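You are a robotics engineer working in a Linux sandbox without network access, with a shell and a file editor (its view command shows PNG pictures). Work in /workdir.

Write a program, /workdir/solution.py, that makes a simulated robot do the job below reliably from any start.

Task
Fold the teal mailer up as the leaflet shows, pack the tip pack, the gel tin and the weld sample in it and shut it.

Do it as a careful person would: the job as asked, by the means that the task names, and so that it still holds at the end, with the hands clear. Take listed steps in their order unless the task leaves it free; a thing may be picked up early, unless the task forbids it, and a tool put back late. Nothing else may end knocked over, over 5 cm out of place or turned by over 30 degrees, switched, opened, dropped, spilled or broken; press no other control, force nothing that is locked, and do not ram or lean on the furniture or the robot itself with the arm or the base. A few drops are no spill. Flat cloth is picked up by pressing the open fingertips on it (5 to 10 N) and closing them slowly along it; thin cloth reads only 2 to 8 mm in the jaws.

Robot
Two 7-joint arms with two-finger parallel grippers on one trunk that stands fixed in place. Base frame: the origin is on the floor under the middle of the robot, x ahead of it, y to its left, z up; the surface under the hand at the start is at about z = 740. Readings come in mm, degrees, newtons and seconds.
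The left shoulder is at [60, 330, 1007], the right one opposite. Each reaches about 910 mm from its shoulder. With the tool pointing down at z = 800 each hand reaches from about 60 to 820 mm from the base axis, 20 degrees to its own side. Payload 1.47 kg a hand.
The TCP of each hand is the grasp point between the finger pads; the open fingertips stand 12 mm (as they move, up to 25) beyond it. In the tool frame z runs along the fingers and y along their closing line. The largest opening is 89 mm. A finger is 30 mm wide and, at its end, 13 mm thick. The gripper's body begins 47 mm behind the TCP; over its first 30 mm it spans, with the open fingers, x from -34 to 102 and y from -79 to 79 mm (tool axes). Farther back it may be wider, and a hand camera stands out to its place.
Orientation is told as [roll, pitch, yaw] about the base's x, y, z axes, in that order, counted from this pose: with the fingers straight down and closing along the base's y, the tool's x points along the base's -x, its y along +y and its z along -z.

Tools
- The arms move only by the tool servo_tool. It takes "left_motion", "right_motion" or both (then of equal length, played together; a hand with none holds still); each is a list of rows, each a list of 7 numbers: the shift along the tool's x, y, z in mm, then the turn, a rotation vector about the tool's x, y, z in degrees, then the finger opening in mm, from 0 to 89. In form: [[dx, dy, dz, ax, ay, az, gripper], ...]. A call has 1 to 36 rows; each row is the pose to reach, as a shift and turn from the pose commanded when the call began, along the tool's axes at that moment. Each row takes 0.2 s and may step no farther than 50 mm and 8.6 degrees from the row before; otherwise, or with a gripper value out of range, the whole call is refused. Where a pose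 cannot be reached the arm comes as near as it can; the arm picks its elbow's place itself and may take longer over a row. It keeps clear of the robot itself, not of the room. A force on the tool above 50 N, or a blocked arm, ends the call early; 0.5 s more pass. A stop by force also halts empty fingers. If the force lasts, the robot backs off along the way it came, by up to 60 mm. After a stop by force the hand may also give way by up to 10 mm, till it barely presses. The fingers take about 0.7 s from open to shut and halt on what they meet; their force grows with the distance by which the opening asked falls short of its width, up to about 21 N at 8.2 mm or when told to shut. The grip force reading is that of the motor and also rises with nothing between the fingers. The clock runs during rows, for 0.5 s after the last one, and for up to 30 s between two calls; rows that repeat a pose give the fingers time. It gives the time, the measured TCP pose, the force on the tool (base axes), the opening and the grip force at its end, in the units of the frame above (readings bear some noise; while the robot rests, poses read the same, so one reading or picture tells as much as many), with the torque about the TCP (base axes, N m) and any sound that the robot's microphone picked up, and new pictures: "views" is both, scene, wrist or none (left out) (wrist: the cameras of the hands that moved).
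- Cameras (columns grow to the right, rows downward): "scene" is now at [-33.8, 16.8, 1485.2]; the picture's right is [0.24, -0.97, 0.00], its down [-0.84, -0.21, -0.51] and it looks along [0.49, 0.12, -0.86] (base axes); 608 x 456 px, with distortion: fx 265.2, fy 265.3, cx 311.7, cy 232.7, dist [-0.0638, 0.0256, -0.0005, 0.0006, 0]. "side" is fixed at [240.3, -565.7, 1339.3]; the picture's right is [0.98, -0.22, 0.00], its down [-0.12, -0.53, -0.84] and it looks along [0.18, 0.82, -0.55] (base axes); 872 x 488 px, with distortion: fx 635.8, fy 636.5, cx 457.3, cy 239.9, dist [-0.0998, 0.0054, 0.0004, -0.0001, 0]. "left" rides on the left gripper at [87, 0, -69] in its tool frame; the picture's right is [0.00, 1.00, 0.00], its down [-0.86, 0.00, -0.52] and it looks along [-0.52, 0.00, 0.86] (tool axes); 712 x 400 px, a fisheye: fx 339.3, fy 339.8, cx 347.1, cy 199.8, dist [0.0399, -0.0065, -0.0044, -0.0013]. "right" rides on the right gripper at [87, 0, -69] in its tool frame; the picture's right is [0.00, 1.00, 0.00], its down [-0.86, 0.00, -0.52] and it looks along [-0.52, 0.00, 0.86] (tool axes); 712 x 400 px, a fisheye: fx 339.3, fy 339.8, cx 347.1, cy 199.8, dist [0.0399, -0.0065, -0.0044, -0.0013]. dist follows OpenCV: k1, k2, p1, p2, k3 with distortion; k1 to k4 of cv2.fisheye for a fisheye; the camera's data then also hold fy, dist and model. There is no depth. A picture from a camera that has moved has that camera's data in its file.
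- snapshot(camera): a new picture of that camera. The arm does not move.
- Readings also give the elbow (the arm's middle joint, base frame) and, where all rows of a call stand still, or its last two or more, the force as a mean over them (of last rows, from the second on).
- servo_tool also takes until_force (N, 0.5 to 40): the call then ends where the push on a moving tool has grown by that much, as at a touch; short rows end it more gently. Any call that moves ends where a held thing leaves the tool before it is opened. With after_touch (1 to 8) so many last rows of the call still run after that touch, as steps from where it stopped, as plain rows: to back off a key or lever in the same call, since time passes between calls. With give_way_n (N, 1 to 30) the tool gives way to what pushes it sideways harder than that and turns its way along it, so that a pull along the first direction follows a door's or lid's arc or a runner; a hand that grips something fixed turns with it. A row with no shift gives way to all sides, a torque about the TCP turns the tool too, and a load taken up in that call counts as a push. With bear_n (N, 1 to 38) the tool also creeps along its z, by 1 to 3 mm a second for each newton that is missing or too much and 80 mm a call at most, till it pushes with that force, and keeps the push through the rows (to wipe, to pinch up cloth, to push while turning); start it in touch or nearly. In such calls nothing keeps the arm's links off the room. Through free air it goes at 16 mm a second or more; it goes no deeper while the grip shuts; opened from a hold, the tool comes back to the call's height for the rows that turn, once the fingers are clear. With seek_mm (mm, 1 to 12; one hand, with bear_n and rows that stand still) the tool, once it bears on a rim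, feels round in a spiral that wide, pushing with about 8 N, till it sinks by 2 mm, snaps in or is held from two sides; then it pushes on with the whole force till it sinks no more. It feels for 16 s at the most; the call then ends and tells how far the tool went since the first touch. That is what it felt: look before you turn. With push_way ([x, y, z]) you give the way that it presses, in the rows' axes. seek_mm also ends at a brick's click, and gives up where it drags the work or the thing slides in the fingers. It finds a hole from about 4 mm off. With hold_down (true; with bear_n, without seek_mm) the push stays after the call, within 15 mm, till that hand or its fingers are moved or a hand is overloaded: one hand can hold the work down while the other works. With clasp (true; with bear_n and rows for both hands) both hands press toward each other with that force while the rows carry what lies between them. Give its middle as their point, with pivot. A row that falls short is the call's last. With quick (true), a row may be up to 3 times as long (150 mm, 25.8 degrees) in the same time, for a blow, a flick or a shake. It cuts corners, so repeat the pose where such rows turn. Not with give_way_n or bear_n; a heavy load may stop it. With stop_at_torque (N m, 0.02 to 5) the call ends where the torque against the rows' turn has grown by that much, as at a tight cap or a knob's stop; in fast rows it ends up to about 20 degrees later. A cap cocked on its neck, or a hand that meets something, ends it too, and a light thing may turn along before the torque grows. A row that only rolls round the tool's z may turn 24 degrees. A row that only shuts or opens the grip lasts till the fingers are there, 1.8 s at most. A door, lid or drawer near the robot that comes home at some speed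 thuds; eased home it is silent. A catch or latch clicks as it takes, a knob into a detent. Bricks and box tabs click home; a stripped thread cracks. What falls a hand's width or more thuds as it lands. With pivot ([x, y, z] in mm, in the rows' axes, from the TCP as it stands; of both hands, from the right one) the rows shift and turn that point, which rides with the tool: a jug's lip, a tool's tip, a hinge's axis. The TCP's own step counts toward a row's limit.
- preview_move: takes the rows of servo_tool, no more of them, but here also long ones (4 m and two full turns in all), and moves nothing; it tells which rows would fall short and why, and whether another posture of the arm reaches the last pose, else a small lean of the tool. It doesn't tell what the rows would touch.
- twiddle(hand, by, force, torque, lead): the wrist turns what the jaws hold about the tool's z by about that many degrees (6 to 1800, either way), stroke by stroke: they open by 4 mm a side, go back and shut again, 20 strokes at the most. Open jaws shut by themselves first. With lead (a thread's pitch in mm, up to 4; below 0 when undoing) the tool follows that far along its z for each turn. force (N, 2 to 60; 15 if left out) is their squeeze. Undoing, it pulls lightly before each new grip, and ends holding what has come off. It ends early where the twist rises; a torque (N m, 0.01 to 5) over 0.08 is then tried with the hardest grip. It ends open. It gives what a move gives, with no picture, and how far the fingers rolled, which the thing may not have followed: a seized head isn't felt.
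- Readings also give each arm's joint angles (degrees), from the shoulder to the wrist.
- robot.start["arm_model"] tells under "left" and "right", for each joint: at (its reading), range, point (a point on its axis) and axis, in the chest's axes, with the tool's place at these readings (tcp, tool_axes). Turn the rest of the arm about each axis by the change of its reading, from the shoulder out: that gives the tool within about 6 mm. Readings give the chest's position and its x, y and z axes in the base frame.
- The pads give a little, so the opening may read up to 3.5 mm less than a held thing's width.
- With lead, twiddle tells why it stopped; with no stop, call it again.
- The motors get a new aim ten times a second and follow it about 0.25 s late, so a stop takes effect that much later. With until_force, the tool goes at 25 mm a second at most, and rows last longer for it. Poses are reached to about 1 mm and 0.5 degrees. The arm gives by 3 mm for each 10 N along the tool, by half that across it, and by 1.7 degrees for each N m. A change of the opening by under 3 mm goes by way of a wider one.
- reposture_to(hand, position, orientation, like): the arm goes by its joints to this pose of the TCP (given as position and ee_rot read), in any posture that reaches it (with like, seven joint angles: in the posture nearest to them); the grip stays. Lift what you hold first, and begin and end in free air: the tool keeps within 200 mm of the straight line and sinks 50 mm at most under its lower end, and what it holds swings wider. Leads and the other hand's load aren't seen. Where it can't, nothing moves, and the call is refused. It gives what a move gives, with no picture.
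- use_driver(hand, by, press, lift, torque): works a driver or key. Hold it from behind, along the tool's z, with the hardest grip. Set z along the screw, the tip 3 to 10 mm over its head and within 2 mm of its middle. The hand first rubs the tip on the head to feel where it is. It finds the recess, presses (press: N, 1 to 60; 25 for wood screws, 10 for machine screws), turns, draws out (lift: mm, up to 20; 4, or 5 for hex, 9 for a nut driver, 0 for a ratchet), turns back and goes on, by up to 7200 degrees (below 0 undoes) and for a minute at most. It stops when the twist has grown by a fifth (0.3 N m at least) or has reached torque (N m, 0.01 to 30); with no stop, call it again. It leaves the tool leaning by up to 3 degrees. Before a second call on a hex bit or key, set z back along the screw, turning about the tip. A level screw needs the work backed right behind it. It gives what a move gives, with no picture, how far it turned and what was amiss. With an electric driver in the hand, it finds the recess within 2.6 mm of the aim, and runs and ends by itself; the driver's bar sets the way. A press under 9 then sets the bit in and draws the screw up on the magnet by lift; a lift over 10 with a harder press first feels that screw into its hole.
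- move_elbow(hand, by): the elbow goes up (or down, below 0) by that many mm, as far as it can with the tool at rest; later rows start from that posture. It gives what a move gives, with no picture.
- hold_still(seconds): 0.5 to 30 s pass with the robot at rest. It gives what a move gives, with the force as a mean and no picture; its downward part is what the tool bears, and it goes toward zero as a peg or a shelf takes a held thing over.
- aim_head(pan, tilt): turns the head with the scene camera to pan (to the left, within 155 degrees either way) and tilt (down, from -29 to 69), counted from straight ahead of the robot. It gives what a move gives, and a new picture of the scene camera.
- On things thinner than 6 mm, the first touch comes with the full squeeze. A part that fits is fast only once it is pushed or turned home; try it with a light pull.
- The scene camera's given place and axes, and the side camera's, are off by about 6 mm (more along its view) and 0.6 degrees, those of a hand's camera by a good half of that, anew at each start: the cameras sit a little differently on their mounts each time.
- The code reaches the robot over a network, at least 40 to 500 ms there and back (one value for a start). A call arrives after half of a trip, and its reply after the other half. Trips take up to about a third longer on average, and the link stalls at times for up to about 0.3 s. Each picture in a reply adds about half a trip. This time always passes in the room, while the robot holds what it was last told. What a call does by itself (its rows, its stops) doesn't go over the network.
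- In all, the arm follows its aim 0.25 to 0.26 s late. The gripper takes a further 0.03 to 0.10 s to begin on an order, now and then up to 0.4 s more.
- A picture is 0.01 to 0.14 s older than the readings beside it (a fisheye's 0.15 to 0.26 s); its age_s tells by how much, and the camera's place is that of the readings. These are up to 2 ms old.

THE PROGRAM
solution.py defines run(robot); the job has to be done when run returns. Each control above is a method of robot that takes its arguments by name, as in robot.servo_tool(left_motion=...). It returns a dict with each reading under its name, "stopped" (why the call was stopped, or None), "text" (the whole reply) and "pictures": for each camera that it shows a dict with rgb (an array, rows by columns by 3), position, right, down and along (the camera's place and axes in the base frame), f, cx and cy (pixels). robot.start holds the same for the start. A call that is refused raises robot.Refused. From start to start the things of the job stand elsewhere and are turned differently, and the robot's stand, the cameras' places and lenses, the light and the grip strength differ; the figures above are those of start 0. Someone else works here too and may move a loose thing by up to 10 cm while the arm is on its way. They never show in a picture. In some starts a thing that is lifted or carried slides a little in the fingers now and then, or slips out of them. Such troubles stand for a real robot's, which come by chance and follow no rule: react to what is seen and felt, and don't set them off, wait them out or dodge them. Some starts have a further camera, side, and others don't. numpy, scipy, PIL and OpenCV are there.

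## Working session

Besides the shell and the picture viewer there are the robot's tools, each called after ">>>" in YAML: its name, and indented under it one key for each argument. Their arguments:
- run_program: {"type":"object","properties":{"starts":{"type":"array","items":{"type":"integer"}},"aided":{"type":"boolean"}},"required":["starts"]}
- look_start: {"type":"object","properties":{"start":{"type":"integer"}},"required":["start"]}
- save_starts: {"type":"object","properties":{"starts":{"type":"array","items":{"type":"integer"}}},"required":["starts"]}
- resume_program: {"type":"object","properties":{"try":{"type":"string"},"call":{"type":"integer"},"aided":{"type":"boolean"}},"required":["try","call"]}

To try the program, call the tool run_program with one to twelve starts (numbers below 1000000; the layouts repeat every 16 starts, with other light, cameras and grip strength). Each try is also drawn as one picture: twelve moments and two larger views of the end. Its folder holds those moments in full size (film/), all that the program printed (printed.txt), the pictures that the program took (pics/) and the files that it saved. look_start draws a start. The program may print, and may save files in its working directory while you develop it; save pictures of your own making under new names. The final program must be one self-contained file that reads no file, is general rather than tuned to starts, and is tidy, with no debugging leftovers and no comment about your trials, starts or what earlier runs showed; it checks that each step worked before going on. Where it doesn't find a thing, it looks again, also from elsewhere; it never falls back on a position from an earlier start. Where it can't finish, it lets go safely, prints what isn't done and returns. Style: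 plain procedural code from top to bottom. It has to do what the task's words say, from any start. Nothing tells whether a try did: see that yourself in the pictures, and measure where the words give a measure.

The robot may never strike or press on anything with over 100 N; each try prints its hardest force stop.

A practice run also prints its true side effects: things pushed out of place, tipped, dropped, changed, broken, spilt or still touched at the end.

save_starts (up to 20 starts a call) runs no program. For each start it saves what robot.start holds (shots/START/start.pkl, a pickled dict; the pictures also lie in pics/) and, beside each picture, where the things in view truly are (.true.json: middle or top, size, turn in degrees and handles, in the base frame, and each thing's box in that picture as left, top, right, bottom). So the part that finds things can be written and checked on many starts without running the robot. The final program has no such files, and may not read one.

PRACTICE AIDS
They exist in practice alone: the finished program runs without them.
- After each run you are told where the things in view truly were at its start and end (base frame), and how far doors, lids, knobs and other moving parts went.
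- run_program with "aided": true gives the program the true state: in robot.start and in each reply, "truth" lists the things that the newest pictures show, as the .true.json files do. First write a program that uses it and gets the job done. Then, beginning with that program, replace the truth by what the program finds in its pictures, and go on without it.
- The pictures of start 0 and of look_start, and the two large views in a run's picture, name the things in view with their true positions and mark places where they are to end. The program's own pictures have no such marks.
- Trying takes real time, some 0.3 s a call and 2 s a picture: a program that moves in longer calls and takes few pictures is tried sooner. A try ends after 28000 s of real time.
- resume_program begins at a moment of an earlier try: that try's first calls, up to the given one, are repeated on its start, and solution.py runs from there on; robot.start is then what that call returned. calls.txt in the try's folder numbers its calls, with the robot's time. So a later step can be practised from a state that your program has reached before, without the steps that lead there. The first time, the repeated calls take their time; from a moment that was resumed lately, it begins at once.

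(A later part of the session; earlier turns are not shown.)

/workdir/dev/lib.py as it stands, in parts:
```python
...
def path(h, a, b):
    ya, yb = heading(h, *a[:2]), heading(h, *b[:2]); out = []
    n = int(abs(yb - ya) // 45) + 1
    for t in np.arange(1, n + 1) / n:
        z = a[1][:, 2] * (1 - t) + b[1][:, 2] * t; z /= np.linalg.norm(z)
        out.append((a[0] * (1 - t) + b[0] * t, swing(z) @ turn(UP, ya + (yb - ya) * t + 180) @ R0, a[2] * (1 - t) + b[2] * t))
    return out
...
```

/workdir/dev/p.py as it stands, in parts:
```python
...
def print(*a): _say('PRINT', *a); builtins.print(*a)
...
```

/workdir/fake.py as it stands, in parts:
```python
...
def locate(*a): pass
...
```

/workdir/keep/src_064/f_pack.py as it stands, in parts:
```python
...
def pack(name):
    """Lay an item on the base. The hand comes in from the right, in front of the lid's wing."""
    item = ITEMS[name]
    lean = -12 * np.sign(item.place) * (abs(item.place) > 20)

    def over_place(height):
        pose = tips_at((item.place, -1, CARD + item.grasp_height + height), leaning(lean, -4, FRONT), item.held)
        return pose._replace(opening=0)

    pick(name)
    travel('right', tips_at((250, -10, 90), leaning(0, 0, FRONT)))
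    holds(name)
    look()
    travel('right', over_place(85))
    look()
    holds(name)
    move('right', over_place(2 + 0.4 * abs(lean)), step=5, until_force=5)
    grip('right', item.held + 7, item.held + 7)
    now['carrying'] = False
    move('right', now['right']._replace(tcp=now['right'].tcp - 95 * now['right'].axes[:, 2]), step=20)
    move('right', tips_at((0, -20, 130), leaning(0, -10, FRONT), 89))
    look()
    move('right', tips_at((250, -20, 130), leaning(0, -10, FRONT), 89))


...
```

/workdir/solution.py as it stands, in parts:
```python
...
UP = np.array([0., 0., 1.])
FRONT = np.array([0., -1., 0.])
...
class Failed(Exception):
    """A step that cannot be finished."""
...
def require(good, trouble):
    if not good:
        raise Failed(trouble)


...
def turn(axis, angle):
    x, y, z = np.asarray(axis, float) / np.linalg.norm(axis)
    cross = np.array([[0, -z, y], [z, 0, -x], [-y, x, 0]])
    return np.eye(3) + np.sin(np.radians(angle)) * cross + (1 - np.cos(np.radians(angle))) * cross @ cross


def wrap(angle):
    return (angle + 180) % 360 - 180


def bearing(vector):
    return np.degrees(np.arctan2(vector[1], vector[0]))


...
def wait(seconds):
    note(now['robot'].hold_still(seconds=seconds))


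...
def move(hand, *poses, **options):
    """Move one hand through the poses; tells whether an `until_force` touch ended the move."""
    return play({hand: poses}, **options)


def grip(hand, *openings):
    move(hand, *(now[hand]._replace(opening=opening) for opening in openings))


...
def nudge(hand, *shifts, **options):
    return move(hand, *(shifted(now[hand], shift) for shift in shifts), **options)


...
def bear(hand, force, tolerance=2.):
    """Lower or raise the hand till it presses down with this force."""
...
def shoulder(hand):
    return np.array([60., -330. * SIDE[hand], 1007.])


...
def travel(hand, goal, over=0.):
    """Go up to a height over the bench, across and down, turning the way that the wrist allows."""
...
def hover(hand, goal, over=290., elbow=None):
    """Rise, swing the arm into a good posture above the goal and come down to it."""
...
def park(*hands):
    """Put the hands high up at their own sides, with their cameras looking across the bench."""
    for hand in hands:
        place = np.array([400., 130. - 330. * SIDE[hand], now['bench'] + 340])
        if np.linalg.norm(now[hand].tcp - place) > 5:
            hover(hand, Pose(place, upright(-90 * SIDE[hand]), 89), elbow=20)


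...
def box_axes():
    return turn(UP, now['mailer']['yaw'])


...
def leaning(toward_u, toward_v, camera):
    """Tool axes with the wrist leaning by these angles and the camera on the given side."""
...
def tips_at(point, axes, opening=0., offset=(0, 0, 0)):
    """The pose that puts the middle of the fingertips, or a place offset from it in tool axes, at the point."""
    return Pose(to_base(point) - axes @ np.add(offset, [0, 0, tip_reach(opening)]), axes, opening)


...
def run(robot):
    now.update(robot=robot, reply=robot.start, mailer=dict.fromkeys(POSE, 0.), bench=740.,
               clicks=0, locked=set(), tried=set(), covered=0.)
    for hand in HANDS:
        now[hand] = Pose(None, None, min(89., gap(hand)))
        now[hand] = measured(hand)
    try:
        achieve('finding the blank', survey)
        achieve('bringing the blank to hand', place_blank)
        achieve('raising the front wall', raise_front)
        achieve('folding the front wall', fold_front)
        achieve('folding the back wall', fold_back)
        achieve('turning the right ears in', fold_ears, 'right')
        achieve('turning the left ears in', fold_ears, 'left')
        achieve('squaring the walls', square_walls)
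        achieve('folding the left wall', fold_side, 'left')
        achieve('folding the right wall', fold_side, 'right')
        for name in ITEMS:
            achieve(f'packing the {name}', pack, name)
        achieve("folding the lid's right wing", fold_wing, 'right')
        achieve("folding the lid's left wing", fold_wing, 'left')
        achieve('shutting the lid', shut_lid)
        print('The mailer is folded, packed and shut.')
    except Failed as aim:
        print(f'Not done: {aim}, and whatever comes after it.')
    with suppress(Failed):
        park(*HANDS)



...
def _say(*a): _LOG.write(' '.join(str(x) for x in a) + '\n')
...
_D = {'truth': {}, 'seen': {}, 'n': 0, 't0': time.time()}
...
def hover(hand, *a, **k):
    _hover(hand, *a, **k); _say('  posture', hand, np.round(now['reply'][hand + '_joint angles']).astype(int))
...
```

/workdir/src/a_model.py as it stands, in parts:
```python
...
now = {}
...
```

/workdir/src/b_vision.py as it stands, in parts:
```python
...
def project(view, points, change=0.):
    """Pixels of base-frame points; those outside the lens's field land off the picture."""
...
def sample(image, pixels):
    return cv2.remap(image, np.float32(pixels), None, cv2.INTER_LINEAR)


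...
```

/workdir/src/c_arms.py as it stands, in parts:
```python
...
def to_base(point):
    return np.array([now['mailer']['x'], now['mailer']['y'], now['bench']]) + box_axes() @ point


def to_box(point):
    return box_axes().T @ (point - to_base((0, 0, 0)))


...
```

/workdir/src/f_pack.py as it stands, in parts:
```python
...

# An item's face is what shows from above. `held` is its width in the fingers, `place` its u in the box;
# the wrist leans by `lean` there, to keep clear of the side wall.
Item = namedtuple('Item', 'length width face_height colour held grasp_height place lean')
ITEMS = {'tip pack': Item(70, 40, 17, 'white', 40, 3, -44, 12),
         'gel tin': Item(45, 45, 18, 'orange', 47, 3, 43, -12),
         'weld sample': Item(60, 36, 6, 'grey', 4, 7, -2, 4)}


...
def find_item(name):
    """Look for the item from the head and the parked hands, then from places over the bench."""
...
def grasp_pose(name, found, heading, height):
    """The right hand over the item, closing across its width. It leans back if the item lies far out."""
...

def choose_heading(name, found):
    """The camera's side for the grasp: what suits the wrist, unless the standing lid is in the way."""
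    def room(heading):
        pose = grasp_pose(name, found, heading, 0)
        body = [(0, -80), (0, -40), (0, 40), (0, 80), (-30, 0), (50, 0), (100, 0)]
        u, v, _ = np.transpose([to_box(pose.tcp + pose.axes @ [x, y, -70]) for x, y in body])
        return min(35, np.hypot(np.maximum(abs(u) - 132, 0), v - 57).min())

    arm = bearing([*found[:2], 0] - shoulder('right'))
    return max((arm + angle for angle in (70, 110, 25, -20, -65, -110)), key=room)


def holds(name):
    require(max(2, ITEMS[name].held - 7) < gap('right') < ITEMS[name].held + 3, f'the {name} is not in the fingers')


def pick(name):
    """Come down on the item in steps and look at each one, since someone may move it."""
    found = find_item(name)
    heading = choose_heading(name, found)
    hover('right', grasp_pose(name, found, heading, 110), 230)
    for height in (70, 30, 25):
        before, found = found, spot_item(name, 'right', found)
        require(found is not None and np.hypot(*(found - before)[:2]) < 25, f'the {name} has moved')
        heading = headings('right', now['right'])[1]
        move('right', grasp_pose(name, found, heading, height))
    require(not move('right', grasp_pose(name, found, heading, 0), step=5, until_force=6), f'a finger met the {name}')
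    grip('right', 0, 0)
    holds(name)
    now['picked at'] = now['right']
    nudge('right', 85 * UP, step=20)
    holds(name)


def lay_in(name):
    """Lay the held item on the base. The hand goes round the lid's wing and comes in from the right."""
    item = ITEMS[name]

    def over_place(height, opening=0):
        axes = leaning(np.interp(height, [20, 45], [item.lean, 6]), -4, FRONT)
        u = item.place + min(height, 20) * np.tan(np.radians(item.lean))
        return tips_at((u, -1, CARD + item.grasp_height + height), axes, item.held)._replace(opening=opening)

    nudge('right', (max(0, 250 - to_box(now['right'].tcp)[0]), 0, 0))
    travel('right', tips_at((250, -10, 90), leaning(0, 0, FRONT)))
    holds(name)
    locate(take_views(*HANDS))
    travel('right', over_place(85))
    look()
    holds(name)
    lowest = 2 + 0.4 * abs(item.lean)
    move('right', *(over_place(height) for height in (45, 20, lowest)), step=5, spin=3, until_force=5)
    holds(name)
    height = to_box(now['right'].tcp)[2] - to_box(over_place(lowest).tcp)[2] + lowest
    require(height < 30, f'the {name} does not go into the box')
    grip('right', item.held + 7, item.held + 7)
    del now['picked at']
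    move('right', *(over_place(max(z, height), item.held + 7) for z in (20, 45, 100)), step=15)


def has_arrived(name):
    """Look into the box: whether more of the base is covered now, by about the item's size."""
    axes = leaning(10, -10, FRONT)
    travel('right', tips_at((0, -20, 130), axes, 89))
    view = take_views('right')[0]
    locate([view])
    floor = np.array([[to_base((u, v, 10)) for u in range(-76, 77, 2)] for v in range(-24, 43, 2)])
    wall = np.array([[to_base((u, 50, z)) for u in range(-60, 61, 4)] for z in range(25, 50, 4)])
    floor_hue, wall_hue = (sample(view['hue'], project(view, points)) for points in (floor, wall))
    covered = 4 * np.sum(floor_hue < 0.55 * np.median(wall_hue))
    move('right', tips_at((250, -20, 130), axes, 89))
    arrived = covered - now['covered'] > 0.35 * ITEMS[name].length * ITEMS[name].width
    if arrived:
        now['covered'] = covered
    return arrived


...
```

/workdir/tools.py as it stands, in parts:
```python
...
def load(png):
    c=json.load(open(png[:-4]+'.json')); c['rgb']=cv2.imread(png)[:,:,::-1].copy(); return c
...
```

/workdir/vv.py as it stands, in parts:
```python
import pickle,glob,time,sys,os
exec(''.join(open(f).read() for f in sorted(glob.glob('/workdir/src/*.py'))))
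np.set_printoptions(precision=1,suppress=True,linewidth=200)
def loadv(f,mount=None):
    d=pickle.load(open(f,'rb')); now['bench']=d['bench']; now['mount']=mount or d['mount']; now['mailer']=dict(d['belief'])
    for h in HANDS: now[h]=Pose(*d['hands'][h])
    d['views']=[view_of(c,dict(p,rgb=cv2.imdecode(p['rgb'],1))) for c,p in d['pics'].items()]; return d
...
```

```bash
cd /workdir && cp keep/final_068.py solution.py && W=200 ./lg2 69 143 "checkpoint fold_wing_left" "ZZZ" | sed -E 's/\{L [^}]*\}//; s/wrapped<play//' | cut -c1-150 | tail -64
```

```text
1136 shut_lid l [-14 83 32] F [0 0 2] g 89.2 e2.1 
1137 shut_lid l [-14 69 31] F [0 2 2] g 89.2 e1.8 
 look look<look err [0.8 1. 0.5]  mis 0.03 {bk:85, lid:1, tuck flap:0} 1s
 posture R [-23 19 78 124 20 13 -49]
1148 crease_tuck<shut_lid r [41 57 187] F [1 0 0] g 39.7 e2.0 
1149 crease_tuck<shut_lid r [41 57 187] F [0 0 3] g 3.2 gf25 e1.9 lid:2 
1154 crease_tuck<shut_lid r [42 28 160] F [0 -1 1] g 3.1 gf25 e1.1 tuck flap:89 
1160 crease_tuck<shut_lid r [97 -6 213] F [-1 1 1] g 29.9 e2.2 
 posture R [37 43 33 58 -13 72 -15]
1167 bend_tuck_in<shut_lid l [-14 63 31] F [0 1 2] g 89.2 e1.8 x:379 
 look look<look err [-0.3 -1. 0.5]  mis 0.02 {bk:83, lid:6, tuck flap:50} 3s
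1173 bend_tuck_in<shut_lid r [2 43 195] F [-1 -1 2] g 32.1 e1.5 lid:0, tuck flap:52 
1177 bend_tuck_in<shut_lid r [-1 -5 129] F [-3 -4 8] g 35.6 e6.0 lid:34, tuck flap:103 
1178 steer_tuck_down<shut_lid r [-1 -15 117] F [-1 -4 7] g 35.6 e6.7 lid:43, tuck flap:105 
1179 steer_tuck_down<shut_lid r [-1 -18 106] F [-2 -7 7] g 36.0 e8.2 lid:50, tuck flap:114 
1181 steer_tuck_down<shut_lid r [0 -28 78] F [0 -5 4] g 36.0 e7.3 lid:68, tuck flap:108, x:381, y:278 
1183 shut_lid r [2 -45 79] F [0 -4 4] g 60.8 e2.7 lid:65, tuck flap:68, yaw:-101 
1185 shut_lid r [2 -56 67] F [2 -2 3] g 72.7 e2.3 bk:88, lid:74, tuck flap:63 
1186 bear<shut_lid r [2 -57 65] F [2 -3 3] g 72.7 e2.7 
1186 bear<shut_lid r [2 -58 62] F [1 -4 2] g 72.7 e3.7 lid:78 
1187 bear<shut_lid r [2 -58 58] F [0 -4 3] g 72.7 e3.7 lid:80 
1188 bear<shut_lid r [2 -59 53] F [1 -4 3] g 72.7 e3.9 lid:82 
1188 bear<shut_lid r [2 -58 50] F [1 -3 3] g 72.7 e3.7 lid:83, tuck flap:58 
1192 shut_lid r [3 -58 68] F [2 -4 2] g 72.2 e4.3 lid:76 
1194 shut_lid r [0 -56 189] F [0 0 0] g 70.0 e1.0 lid:49 
1196 shut_lid l [-81 131 142] F [0 0 0] g 88.7 e3.3 
 look look<look err [1.3 0.2 0.1] {tuck flap:30, L bk ear:-10, R fr ear:-10, R bk ear:-11, R top:-9} mis 0.05 {lid:46} 1s
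PRINT Trouble with shutting the lid:the lid stands at 46 degrees.
1204 let_go l [-77 131 142] F [0 -1 -1] g 88.7 e0.0 
1205 let_go l [-104 139 194] F [1 1 0] g 88.7 e2.7 
1206 let_go r [-3 -59 193] F [-1 -1 0] g 81.8 e0.1 
1207 let_go r [12 -58 251] F [0 0 1] g 81.8 e1.5 
 posture L [18 -27 -30 120 -14 84 82]
 posture R [-114 28 146 120 -16 84 126]
 look look_afresh err [0.5 0.1 0.1]  mis 0.00 {bk:87, base:1, fr:88, lid:52} 12s
 posture R [-43 21 100 132 -22 30 -98]
 posture L [-72 43 74 108 -16 74 -4]
 look look<look err [0.6 0.2 -0. ]  mis 0.00 {bk:89, lid:48, tuck flap:58} 2s
1251 shut_lid l [-16 83 31] F [-1 1 5] g 89.7 e1.7 
1252 shut_lid l [-16 68 30] F [0 1 2] g 89.7 e0.7 
 look look<look err [0.5 -0.2 -0.2]  mis 0.03 {bk:88, lid:50, tuck flap:55} 2s
 posture R [36 34 43 86 -42 57 10]
1263 bend_tuck_in<shut_lid l [-16 64 31] F [-1 2 3] g 89.5 e1.6 x:379 
 look look<look err [-0.1 -2. -0.4] {tuck flap:-8, L fr ear:-6, L bk ear:-8, R fr ear:-10, R bk ear:-10, R top:-9} mis 0.02 {bk:88, lid:49, tuck flap:
1268 bend_tuck_in<shut_lid r [0 -34 144] F [0 0 0] g 31.2 e1.5 
1271 bend_tuck_in<shut_lid r [1 -20 117] F [-1 -4 2] g 32.3 e1.8 lid:47, tuck flap:94 
1272 steer_tuck_down<shut_lid r [1 -12 114] F [0 -3 2] g 32.3 e2.7 lid:46, tuck flap:108 
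1273 steer_tuck_down<shut_lid r [1 -15 102] F [2 -4 2] g 32.3 e2.2 lid:54, tuck flap:116 
1275 steer_tuck_down<shut_lid r [0 -25 79] F [1 -5 4] g 33.9 gf4 e2.4 lid:72, tuck flap:112 
1277 shut_lid r [0 -43 79] F [1 -1 1] g 58.5 e0.5 lid:78, tuck flap:97, x:374, yaw:-104 
1279 shut_lid r [1 -54 67] F [0 2 2] g 70.0 e1.1 bk:91, lid:88, tuck flap:92 
1280 bear<shut_lid r [1 -55 67] F [1 1 3] g 70.0 e1.3 
1280 bear<shut_lid r [1 -55 65] F [0 1 2] g 70.0 e1.5 lid:89, tuck flap:90 
1281 bear<shut_lid r [1 -55 63] F [0 0 2] g 70.0 e0.8 lid:91, tuck flap:88 
1282 bear<shut_lid r [1 -55 62] F [0 0 3] g 70.0 e1.5 
1283 bear<shut_lid r [0 -54 61] F [2 0 7] g 70.6 gf3 e4.5 
1286 shut_lid r [2 -56 76] F [0 0 0] g 69.5 e1.5 
1288 shut_lid r [2 -56 197] F [1 0 1] g 69.5 e2.1 
1290 shut_lid l [-81 127 140] F [0 0 0] g 88.7 e1.5 
 look look<look err [0.3 0.3 0.6]  mis 0.00 {lid:91} 1s
== checkpoint shut_lid 1296.9 real 2497 err [0.3 0.3 0.6] 
PRINT The mailer is folded, packed and shut.
 posture L [17 -26 -29 120 -13 84 82]
 posture R [-115 28 146 119 -15 85 126]
```

```bash
cd /workdir && for s in 135 134 140 141 142 143; do echo "## $s"; grep -B1 -E "OTHER" runs/069_start$s/log.txt | awk '/OTHER/{split($0,a,"df "); split(a[2],b," "); if (b[1]>9 || b[3]>4) {print substr(prev,1,70); print substr($0,1,170)}} {prev=$0}' | head -12; done; grep -h -E "LIM|reach" runs/069_start135/log.txt | cut -c1-200 | head -12
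```

```text
## 135
## 134
## 140
## 141
## 142
## 143
1104 lock_side<fold_side l [-85 -11  29] F [-1  0  2] g 31.1 e1.6 front wall:91, left back ear:90, left outer wall:89, left wall top:91, left inner wall:60 LIM [ 11   1 -13 150 -14  28 176] 
```

```bash
cd /workdir && for f in runs/0[56]*/log.txt; do awk -v f=${f:5:12} '/(pick|lay_in|travel).*gf/ && / g [0-9.]+/ { match($0,/ g [0-9.]+/); g=substr($0,RSTART+3,RLENGTH-3)+0; if (g<1 && last>3) { match($0,/\[[^]]*\]/); print f, $1-t0 "s", $2, lastp, "->", substr($0,RSTART,RLENGTH), "held", last }; if (g>3 && last<1) t0=$1; last=g; match($0,/\[[^]]*\]/); lastp=substr($0,RSTART,RLENGTH); next} /checkpoint|let_go/{last=0}' $f; done | cut -c1-120; grep -h "pick<.*gf" runs/069*/log.txt | grep -E " g [34]\.[0-9] " | sed -E 's/.*(g [0-9.]+ gf[0-9]+).*/\1/' | tr '\n' '|'; grep -h -E "wrapped<play|pick" runs/069_start140/log.txt | sed -n 1,2p
```

```text
067_start104 7s travel<lay_in [277 323  87] -> [250 -10  90] held 46.4
067_start114 7s travel<lay_in [250 229  87] -> [250 -10  90] held 46.3
067_start121 6s travel<lay_in [249 241  92] -> [249  -7  90] held 4.1
067_start124 4s pick<pack [349  25   3] -> [350  24  87] held 40
067_start124 3s pick<pack [349 305   8] -> [350 305  92] held 4.3
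067_start125 4s pick<pack [245 261   2] -> [244 259  87] held 39.9
067_start125 3s pick<pack [240 111   2] -> [239 110  86] held 46.5
067_start126 9s travel<lay_in [403 126  89] -> [250  -8  89] held 40.1
g 3.7 gf26|g 3.7 gf26|g 4.1 gf26|g 4.1 gf26|g 4.2 gf26|g 4.2 gf26|g 3.9 gf25|g 3.9 gf25|g 4.0 gf26|g 4.0 gf26|g 4.3 gf26|g 4.3 gf26|915 pick<pack r [339  42  79] F [0 0 0] g 66.0 e1.5   
920 pick<pack r [341  42  39] F [1 0 0] g 66.0 e1.8   
```

```bash
cd /workdir && grep -c "" /dev/null; grep -H "not in the fingers" runs/0[3-6]*/printed.txt | grep -E "tip pack|gel tin|weld" | cut -c6-90; ls -d runs/*/ | wc -l; grep -l -E "pack_(tip|gel)" runs/*/log.txt | wc -l; grep -h -E "held thing" runs/06*/log.txt | grep -E "pick|lay_in" | cut -c1-250 | head -12; W=200 ./lg2 67 126 "checkpoint fold_side_right" "checkpoint pack_tip" | grep -E "item.*scene|travel|lay_in" | cut -c1-110 | head
```

```text
0
067_start104/printed.txt:Trouble with packing the gel tin: the gel tin is not in the 
067_start114/printed.txt:Trouble with packing the gel tin: the gel tin is not in the 
067_start121/printed.txt:Trouble with packing the weld sample: the weld sample is not
067_start124/printed.txt:Trouble with packing the tip pack: the tip pack is not in th
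067_start124/printed.txt:Trouble with packing the weld sample: the weld sample is not
067_start125/printed.txt:Trouble with packing the tip pack: the tip pack is not in th
067_start125/printed.txt:Trouble with packing the gel tin: the gel tin is not in the 
067_start126/printed.txt:Trouble with packing the tip pack: the tip pack is not in th
068_start138/printed.txt:Trouble with packing the weld sample: the weld sample is not
068_start138/printed.txt:Trouble with packing the weld sample: the weld sample is not
145
48
 item tip pack scene [378. -168. 18.] ([380.0, -166.0, 748.0], -162.0, 0) score 0.93
971 lay_in<pack r [403 126 89] F [0 0 -2] g 40.1 gf23 e2.8 
977 travel<lay_in r [250 -8 89] F [-1 0 0] g 0.0 gf19 e1.7 
977 travel<lay_in r [250 -8 89] F [-1 0 0] g 0.0 gf19 e1.7 
1018 travel<has_arrived r [2 -21 129] F [0 0 0] g 89.0 e2.3 
 item tip pack scene [378. -159. 27.] ([378.0, -157.0, 748.0], -154.0, 0) score 0.92
1060 lay_in<pack r [394 122 89] F [0 0 -1] g 40.0 gf21 e1.9 
1065 travel<lay_in r [249 -9 90] F [0 1 -1] g 40.0 gf21 e1.3 
 look lay_in<pack err [-0.3 -1. -0. ] {L bk ear:-10, R fr ear:-6, R bk ear:-9} mis 0.01 {} 0s
1070 travel<lay_in r [-41 1 91] F [0 0 -1] g 40.0 gf21 e2.3 
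```

```bash
cd /workdir && python3 - <<'E'
from vv import *
import re
for f in sorted(glob.glob('runs/06[4-9]*/log.txt')):
    last={}; d=os.path.dirname(f)
    try: c=pickle.load(open(d+'/cp_fold_side_right.pkl','rb'))
    except: continue
    now['mailer']=c['mailer']; now['bench']=740; slip=False
    for l in open(f):
        if 'not in the fingers' in l: last={}
        m=re.match(r'\s*item (.*?) (scene|right|left) .*\(\[(.*?), (.*?), (.*?)\]',l)
        if m:
            p=np.array([float(m[3]),float(m[4]),740]); n=m[1]
            if n in last and np.linalg.norm(p-last[n])>15: print(d[5:],n,'d',(p-last[n])[:2],'box',to_box(last[n])[:2].round(),'->',to_box(p)[:2].round())
            last[n]=p
# floor maps
for f in sorted(glob.glob('runs/069*/v*has_arrived*.pkl')):
    d=loadv(f); view=d['views'][0]; locate([view])
    floor = np.array([[to_base((u, v, 10)) for u in range(-76, 77, 2)] for v in range(-24, 43, 2)])
    wall = np.array([[to_base((u, 50, z)) for u in range(-60, 61, 4)] for z in range(25, 50, 4)])
    fh, wh = (sample(view['hue'], project(view, points)) for points in (floor, wall))
    cov=fh<0.55*np.median(wh); U=np.arange(-76,77,2)
    ins={n:to_box(np.array(d['truth'][n]['centre'],float))[0].round() for n in ITEMS if n in d['truth']}
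    print(f[5:23],list(ins.values()),{n:min(range(-44,44),key=lambda u:cov[:,abs(U-u)<it.width/2].sum()+abs(u-it.place)) for n,it in list(ITEMS.items())[1:]},''.join(str(min(9,c//3)) for c in cov.sum(0)))
E
```

```text
066_start104 tip pack d [-16.  98.] box [111. 283.] -> [ 20. 243.]
066_start99 weld sample d [54. 45.] box [374. 150.] -> [317. 190.]
067_start121 tip pack d [80. 22.] box [300.   3.] -> [253.  71.]
067_start123 gel tin d [75. 47.] box [369.  68.] -> [303. 128.]
067_start124 tip pack d [52. 20.] box [349.  20.] -> [313.  62.]
069_start140 tip pack d [-12. -82.] box [340.  43.] -> [420.  63.]
069_start141 weld sample d [ 64. -42.] box [284.  -4.] -> [302.  71.]
069_start134/v1043 [np.float64(-43.0), np.float64(182.0), np.float64(306.0)] {'gel tin': 43, 'weld sample': -2} 00009999999999999999999999700000000000000000000000000000000000000000000000000
069_start134/v1108 [np.float64(-43.0), np.float64(41.0), np.float64(306.0)] {'gel tin': -1, 'weld sample': -2} 00009999999999999999999999900000000000000000001567788999999999999988665420000
069_start134/v1180 [np.float64(-43.0), np.float64(40.0), np.float64(-1.0)] {'gel tin': -1, 'weld sample': -6} 00009999999999999999999999910888888899888888887567788999999999999988755310000
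069_start135/v1355 [np.float64(-42.0), np.float64(376.0), np.float64(283.0)] {'gel tin': 43, 'weld sample': -2} 00011199999999999999999999960000000000000000011000000000010000000001111111111
069_start135/v1426 [np.float64(-42.0), np.float64(41.0), np.float64(283.0)] {'gel tin': -1, 'weld sample': -2} 00000099999999999999999999970000000000000000003678889999999999999999865420000
069_start135/v1500 [np.float64(-42.0), np.float64(40.0), np.float64(1.0)] {'gel tin': -1, 'weld sample': -6} 00000299999999999999999999960000059999999999999999899999999999999998866420000
069_start140/v1002 [np.float64(-42.0), np.float64(262.0), np.float64(330.0)] {'gel tin': 43, 'weld sample': -2} 00000099999999999999999999990000000000000000000000000000000000000000000000000
069_start140/v1060 [np.float64(-41.0), np.float64(42.0), np.float64(330.0)] {'gel tin': 1, 'weld sample': -2} 00000099999999999999999999990000000000000000000356788899999999999998876542000
069_start140/v1124 [np.float64(-42.0), np.float64(41.0), np.float64(-1.0)] {'gel tin': 39, 'weld sample': 18} 00000099999999999999999999998999999999999999999466788899999999999998876542000
069_start141/v1067 [np.float64(-43.0), np.float64(224.0), np.float64(284.0)] {'gel tin': 43, 'weld sample': -2} 00009999999999999999999999970000000000000000000000000000000000000000000000000
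069_start141/v1131 [np.float64(-43.0), np.float64(41.0), np.float64(284.0)] {'gel tin': -1, 'weld sample': -2} 00009999999999999999999999850000000000000000001566788999999999999988765420000
069_start141/v1248 [np.float64(-43.0), np.float64(42.0), np.float64(0.0)] {'gel tin': 39, 'weld sample': -6} 00009999999999999999999999960999999999999999999557778899999999999998876542000
069_start142/v0991 [np.float64(-42.0), np.float64(239.0), np.float64(275.0)] {'gel tin': 43, 'weld sample': -2} 00000999999999999999999999970000000000000000000000000000000000000000000000000
069_start142/v1049 [np.float64(-42.0), np.float64(42.0), np.float64(275.0)] {'gel tin': 1, 'weld sample': -2} 00000999999999999999999999970000000000000000000367788889999999999999876542000
069_start142/v1113 [np.float64(-44.0), np.float64(42.0), np.float64(-3.0)] {'gel tin': 37, 'weld sample': 14} 00009999999999999999999999419999999999999999980467788889999999999999876542000
069_start143/v0879 [np.float64(-42.0), np.float64(259.0), np.float64(194.0)] {'gel tin': 43, 'weld sample': -2} 00008999999999999999999989840000000000000000000000000000000000000000000000000
069_start143/v0931 [np.float64(-42.0), np.float64(43.0), np.float64(193.0)] {'gel tin': -1, 'weld sample': -2} 00009999999999999999999999740000000000000000000046778889999999999999876543000
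069_start143/v0991 [np.float64(-42.0), np.float64(43.0), np.float64(-1.0)] {'gel tin': 39, 'weld sample': 18} 00009999999999999999999999960888888899988888888056778889999999999998876543000
```

```bash
cd /workdir && python3 - <<'E'
import glob
F={f:open(f).read() for f in sorted(glob.glob('src/*.py'))}
def sub(a,b):
    hits=[f for f in F if a in F[f]]; assert len(hits)==1 and F[hits[0]].count(a)==1,a
    F[hits[0]]=F[hits[0]].replace(a,b)
sub("""# An item's face is what shows from above. `held` is its width in the fingers, `place` its u in the box;
# the wrist leans by `lean` there, to keep clear of the side wall.
Item = namedtuple('Item', 'length width face_height colour held grasp_height place lean')
ITEMS = {'tip pack': Item(70, 40, 17, 'white', 40, 3, -44, 12),
         'gel tin': Item(45, 45, 18, 'orange', 47, 3, 43, -12),
         'weld sample': Item(60, 36, 6, 'grey', 4, 7, -2, 4)}
""","""# An item's face is what shows from above. `held` is its width in the fingers, `place` its u in the box.
Item = namedtuple('Item', 'length width face_height colour held grasp_height place')
ITEMS = {'tip pack': Item(70, 40, 17, 'white', 40, 3, -44),
         'gel tin': Item(45, 45, 18, 'orange', 47, 3, 43),
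         'weld sample': Item(60, 36, 6, 'grey', 4, 7, -2)}
FLOOR_U = np.arange(-76, 77, 2)
""")
s=F['src/f_pack.py']; a=s.index('def choose_heading'); b=s.index('def holds')
F['src/f_pack.py']=s[:a]+'''def room_for(name, found, heading):
    """How far the hand's body keeps from the standing lid at the grasp. The fingers need less room from the walls."""
    pose = grasp_pose(name, found, heading, 0)
    body = [(0, -80), (0, -40), (0, 40), (0, 80), (-30, 0), (50, 0), (100, 0)]
    u, v, _ = np.transpose([to_box(pose.tcp + pose.axes @ [x, y, -70]) for x, y in body])
    fingers = np.array([to_box(pose.tcp + pose.axes @ [x, y, 0])[:2] for x in (-15, 15) for y in (-50, 50)])
    from_lid, from_walls = np.hypot(np.maximum(abs(u) - 132, 0), v - 57), np.max(abs(fingers) - [96, 55], 1)
    return min(35, from_lid.min(), from_walls.min() + 20)


def choose_heading(name, found):
    """The camera's side for the grasp: what suits the wrist, unless the box is in the way."""
    arm = bearing([*found[:2], 0] - shoulder('right'))
    headings_tried = [arm + angle for angle in (70, 110, 25, -20, -65, -110)]
    return max(headings_tried, key=lambda heading: room_for(name, found, heading))


def is_cramped(name, found):
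    return room_for(name, found, choose_heading(name, found)) < 22


def slide_clear(name, found):
    """Press the shut fingertips on an item that lies too near the box, and slide it to the right."""
    u, v, _ = to_box([*found[:2], now['bench']])
    way = 20
    while is_cramped(name, found + box_axes() @ [way, 0, 0]):
        way += 10
    side = 1 if v > 57 else -1
    axes = leaning(35, 15 * side, (0, side, 0))
    above = tips_at((u + 3, v, 35), axes)
    hover('right', above._replace(tcp=above.tcp - 110 * axes[:, 2]))
    move('right', above, step=15)
    require(nudge('right', -35 * UP, step=3, until_force=4), f'the {name} is not to be felt')
    bear('right', 6)
    nudge('right', (way + 25, 0, 0), step=5)
    nudge('right', 20 * UP, (60, 0, 100))
    park('right')


'''+s[b:]
sub("""    found = find_item(name)
    heading = choose""","""    found = find_item(name)
    if is_cramped(name, found):
        slide_clear(name, found)
        found = find_item(name)
        require(not is_cramped(name, found), f'the {name} lies too near the box')
    heading = choose""")
sub('''    """Lay the held item on the base. The hand goes round the lid's wing and comes in from the right."""
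    item = ITEMS[name]
''','''    """Lay the held item on a free part of the base.

    The hand goes round the lid's wing, comes in from the right and leans away from the nearer side wall.
    """
    item = ITEMS[name]
    place = min(range(-44, 44),
                key=lambda u: now['covered'][abs(FLOOR_U - u) < item.width / 2 + 3].sum() + 8 * abs(u - item.place))
    lean = np.interp(place, [-44, -2, 43], [12, 4, -12])
''')
sub("[item.lean, 6]","[lean, 6]")
sub("u = item.place + min(height, 20) * np.tan(np.radians(item.lean))","u = place + min(height, 20) * np.tan(np.radians(lean))")
sub("abs(item.lean)","abs(lean)")
sub("for u in range(-76, 77, 2)] for v","for u in FLOOR_U] for v")
sub("covered = 4 * np.sum(floor_hue < 0.55 * np.median(wall_hue))","covered = 4 * np.sum(floor_hue < 0.55 * np.median(wall_hue), 0)")
sub("arrived = covered - now['covered'] > 0.35","arrived = np.sum(covered - now['covered']) > 0.35")
sub("covered=0.)","covered=np.zeros(len(FLOOR_U)))")
for f in F: open(f,'w').write(F[f])
E
cat > dev/slip.py <<'E'

import random
_lay_in = lay_in; _forced = set()
def lay_in(name):
    if name in _forced: return _lay_in(name)
    _forced.add(name); item = ITEMS[name]
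    rng = random.Random(str(now['robot'].start['pictures']['scene']['position']) + name)
    kind = rng.choice(['drop', 'near']); v = rng.choice([-45, -10, 25, 55, 90, 110])
    others = [to_box(np.array(_D['truth'][n]['centre'], float))[:2] for n in ITEMS if n != name and n in _D['truth']]
    if any(np.hypot(*(p - [u, v])) < 85 for p in others for u in (230, 180) if p[0] > 100): kind = 'drop'
    nudge('right', (max(0, 250 - to_box(now['right'].tcp)[0]), 0, 0))
    travel('right', tips_at((250, -10, 90), leaning(0, 0, FRONT)))
    holds(name); del now['picked at']
    if kind == 'drop':
        u = rng.choice([u for u in (125, 105, 85, 65, 45, 20, -5) if u > item.place])
        _say('FORCE drop', name, u)
        travel('right', tips_at((u, -4, 90), leaning(4, -2, FRONT)))
        grip('right', item.held + 15); wait(1); grip('right', 0)
    else:
        yaw = rng.uniform(-60, 60); ext = abs(np.cos(np.radians(yaw))) * item.width / 2 + abs(np.sin(np.radians(yaw))) * item.length / 2 if item.length > item.width else 23
        u = 97 + ext + rng.uniform(2, 12) if v < 100 else rng.uniform(60, 120)
        _say('FORCE near', name, round(u), v, round(yaw))
        axes = turn(UP, yaw) @ leaning(0, 0, FRONT)
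        travel('right', tips_at((230, v, 90), axes)); move('right', tips_at((230, v, item.grasp_height + 2), axes, item.held)._replace(opening=0), step=8, until_force=5)
        grip('right', item.held + 12); nudge('right', 80 * UP)
        side = 1 if v > 57 else -1; axes = leaning(35, 15 * side, (0, side, 0))
        hover('right', tips_at((230, v, 40), axes)); nudge('right', -40 * UP, step=3, until_force=4); bear('right', 6)
        nudge('right', (u - 230, 0, 0), step=5); nudge('right', 20 * UP, (90, 0, 100))
    raise Failed('forced')
_arrived = has_arrived
def has_arrived(name):
    r = _arrived(name); _say('ARRIVED', name, r, {n[:3]: (to_box(np.array(t['centre'], float)).round().astype(int).tolist(), round(wrap(t['yaw'] - now['mailer']['yaw'])), t['tilt']) for n, t in _D['truth'].items() if n in ITEMS}); return r
E
./mk && awk 'length>120' solution.py; python3 - <<'E'
from vv import *
seen={}
for f in sorted(glob.glob('runs/06[6-9]*/cp_fold_side_right.pkl')):
    c=pickle.load(open(f,'rb')); now['mailer']=c['mailer']; now['bench']=740; s=int(f.split('start')[1].split('/')[0])%16
    for n in ITEMS:
        t=c['truth'][n]; p=np.array([*t['centre'][:2],t['yaw']%180.]); r=room_for(n,p,choose_heading(n,p))
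        if r<35: print(s,n,to_box([*p[:2],740])[:2].round(),round(r))
c=pickle.load(open(f,'rb'))
for n in ('gel tin','tip pack'):
  for yaw in ((0,) if n=='gel tin' else (0,45,90)):
    print(n,yaw)
    for v in (-60,-20,20,57,90,130,170):
        print('  %4d'%v,''.join('#' if is_cramped(n,np.array([*to_base((u,v,0))[:2],now['mailer']['yaw']+yaw])) else '.' for u in range(60,260,10)))
E
```

```text
gel tin 0
   -60 ###.................
   -20 #########...........
    20 ##########..........
    57 ##..##..............
    90 ##########..........
   130 ....................
   170 ....................
tip pack 0
   -60 ######..............
   -20 ##########..........
    20 ##########..........
    57 #############.......
    90 ##########..........
   130 ##########..........
   170 ....................
tip pack 45
   -60 #########...........
   -20 ##############......
    20 ##############......
    57 ######..............
    90 ############........
   130 ####................
   170 ....................
tip pack 90
   -60 #########...........
   -20 #########...........
    20 #########...........
    57 ##################..
    90 #########...........
   130 ....................
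   170 ....................
```

```bash
cd /workdir && ls && ls keep dev src && wc -l solution.py keep/final_068.py && diff keep/final_068.py solution.py | head -300
```

```text
__pycache__
dev
ed.py
ev.py
evi.py
fake.py
keep
kin.py
lay.py
lg
lg2
mk
mk.sh
off.py
pics
rep.py
rs
runs
sheet.py
shots
show.py
solution.py
src
start0
t1.py
t2.py
t3.py
t4.py
tmp
tools.py
v.png
v1.py
v2.py
vv.py
dev:
aid.py
both.py
e1.py
e10.py
e11.py
e12.py
e13.py
e14.py
e15.py
e16.py
e2.py
e3.py
e4.py
e5.py
e6.py
e7.py
e8.py
e9.py
g.py
lib.py
m.py
p.py
s1.py
s2.py
slip.py
t.py
var.py
x1.py
x2.py

keep:
e1.py
e10.py
e11.py
e12.py
e13.py
e14.py
e15.py
e16.py
e2.py
e3.py
e4.py
e5.py
e6.py
e7.py
e8.py
e9.py
final_068.py
g.py
lib.py
m.py
s1.py
s2.py
src_064
src_065
src_066
src_067
src_068

src:
a_model.py
b_vision.py
c_arms.py
d_survey.py
e_fold.py
f_pack.py
g_run.py
  1524 solution.py
  1487 keep/final_068.py
  3011 total
1123,1128c1123,1128
< # An item's face is what shows from above. `held` is its width in the fingers, `place` its u in the box;
< # the wrist leans by `lean` there, to keep clear of the side wall.
< Item = namedtuple('Item', 'length width face_height colour held grasp_height place lean')
< ITEMS = {'tip pack': Item(70, 40, 17, 'white', 40, 3, -44, 12),
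<          'gel tin': Item(45, 45, 18, 'orange', 47, 3, 43, -12),
<          'weld sample': Item(60, 36, 6, 'grey', 4, 7, -2, 4)}
---
> # An item's face is what shows from above. `held` is its width in the fingers, `place` its u in the box.
> Item = namedtuple('Item', 'length width face_height colour held grasp_height place')
> ITEMS = {'tip pack': Item(70, 40, 17, 'white', 40, 3, -44),
>          'gel tin': Item(45, 45, 18, 'orange', 47, 3, 43),
>          'weld sample': Item(60, 36, 6, 'grey', 4, 7, -2)}
> FLOOR_U = np.arange(-76, 77, 2)
1189,1195c1189,1197
< def choose_heading(name, found):
<     """The camera's side for the grasp: what suits the wrist, unless the standing lid is in the way."""
<     def room(heading):
<         pose = grasp_pose(name, found, heading, 0)
<         body = [(0, -80), (0, -40), (0, 40), (0, 80), (-30, 0), (50, 0), (100, 0)]
<         u, v, _ = np.transpose([to_box(pose.tcp + pose.axes @ [x, y, -70]) for x, y in body])
<         return min(35, np.hypot(np.maximum(abs(u) - 132, 0), v - 57).min())
---
> def room_for(name, found, heading):
>     """How far the hand's body keeps from the standing lid at the grasp. The fingers need less room from the walls."""
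>     pose = grasp_pose(name, found, heading, 0)
>     body = [(0, -80), (0, -40), (0, 40), (0, 80), (-30, 0), (50, 0), (100, 0)]
>     u, v, _ = np.transpose([to_box(pose.tcp + pose.axes @ [x, y, -70]) for x, y in body])
>     fingers = np.array([to_box(pose.tcp + pose.axes @ [x, y, 0])[:2] for x in (-15, 15) for y in (-50, 50)])
>     from_lid, from_walls = np.hypot(np.maximum(abs(u) - 132, 0), v - 57), np.max(abs(fingers) - [96, 55], 1)
>     return min(35, from_lid.min(), from_walls.min() + 20)
> 
1196a1199,1200
> def choose_heading(name, found):
>     """The camera's side for the grasp: what suits the wrist, unless the box is in the way."""
1198c1202,1225
<     return max((arm + angle for angle in (70, 110, 25, -20, -65, -110)), key=room)
---
>     headings_tried = [arm + angle for angle in (70, 110, 25, -20, -65, -110)]
>     return max(headings_tried, key=lambda heading: room_for(name, found, heading))
> 
> 
> def is_cramped(name, found):
>     return room_for(name, found, choose_heading(name, found)) < 22
> 
> 
> def slide_clear(name, found):
>     """Press the shut fingertips on an item that lies too near the box, and slide it to the right."""
>     u, v, _ = to_box([*found[:2], now['bench']])
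>     way = 20
>     while is_cramped(name, found + box_axes() @ [way, 0, 0]):
>         way += 10
>     side = 1 if v > 57 else -1
>     axes = leaning(35, 15 * side, (0, side, 0))
>     above = tips_at((u + 3, v, 35), axes)
>     hover('right', above._replace(tcp=above.tcp - 110 * axes[:, 2]))
>     move('right', above, step=15)
>     require(nudge('right', -35 * UP, step=3, until_force=4), f'the {name} is not to be felt')
>     bear('right', 6)
>     nudge('right', (way + 25, 0, 0), step=5)
>     nudge('right', 20 * UP, (60, 0, 100))
>     park('right')
1207a1235,1238
>     if is_cramped(name, found):
>         slide_clear(name, found)
>         found = find_item(name)
>         require(not is_cramped(name, found), f'the {name} lies too near the box')
1224c1255,1258
<     """Lay the held item on the base. The hand goes round the lid's wing and comes in from the right."""
---
>     """Lay the held item on a free part of the base.
> 
>     The hand goes round the lid's wing, comes in from the right and leans away from the nearer side wall.
>     """
1225a1260,1262
>     place = min(range(-44, 44),
>                 key=lambda u: now['covered'][abs(FLOOR_U - u) < item.width / 2 + 3].sum() + 8 * abs(u - item.place))
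>     lean = np.interp(place, [-44, -2, 43], [12, 4, -12])
1228,1229c1265,1266
<         axes = leaning(np.interp(height, [20, 45], [item.lean, 6]), -4, FRONT)
<         u = item.place + min(height, 20) * np.tan(np.radians(item.lean))
---
>         axes = leaning(np.interp(height, [20, 45], [lean, 6]), -4, FRONT)
>         u = place + min(height, 20) * np.tan(np.radians(lean))
1239c1276
<     lowest = 2 + 0.4 * abs(item.lean)
---
>     lowest = 2 + 0.4 * abs(lean)
1255c1292
<     floor = np.array([[to_base((u, v, 10)) for u in range(-76, 77, 2)] for v in range(-24, 43, 2)])
---
>     floor = np.array([[to_base((u, v, 10)) for u in FLOOR_U] for v in range(-24, 43, 2)])
1258c1295
<     covered = 4 * np.sum(floor_hue < 0.55 * np.median(wall_hue))
---
>     covered = 4 * np.sum(floor_hue < 0.55 * np.median(wall_hue), 0)
1260c1297
<     arrived = covered - now['covered'] > 0.35 * ITEMS[name].length * ITEMS[name].width
---
>     arrived = np.sum(covered - now['covered']) > 0.35 * ITEMS[name].length * ITEMS[name].width
1463c1500
<                clicks=0, locked=set(), tried=set(), covered=0.)
---
>                clicks=0, locked=set(), tried=set(), covered=np.zeros(len(FLOOR_U)))
```

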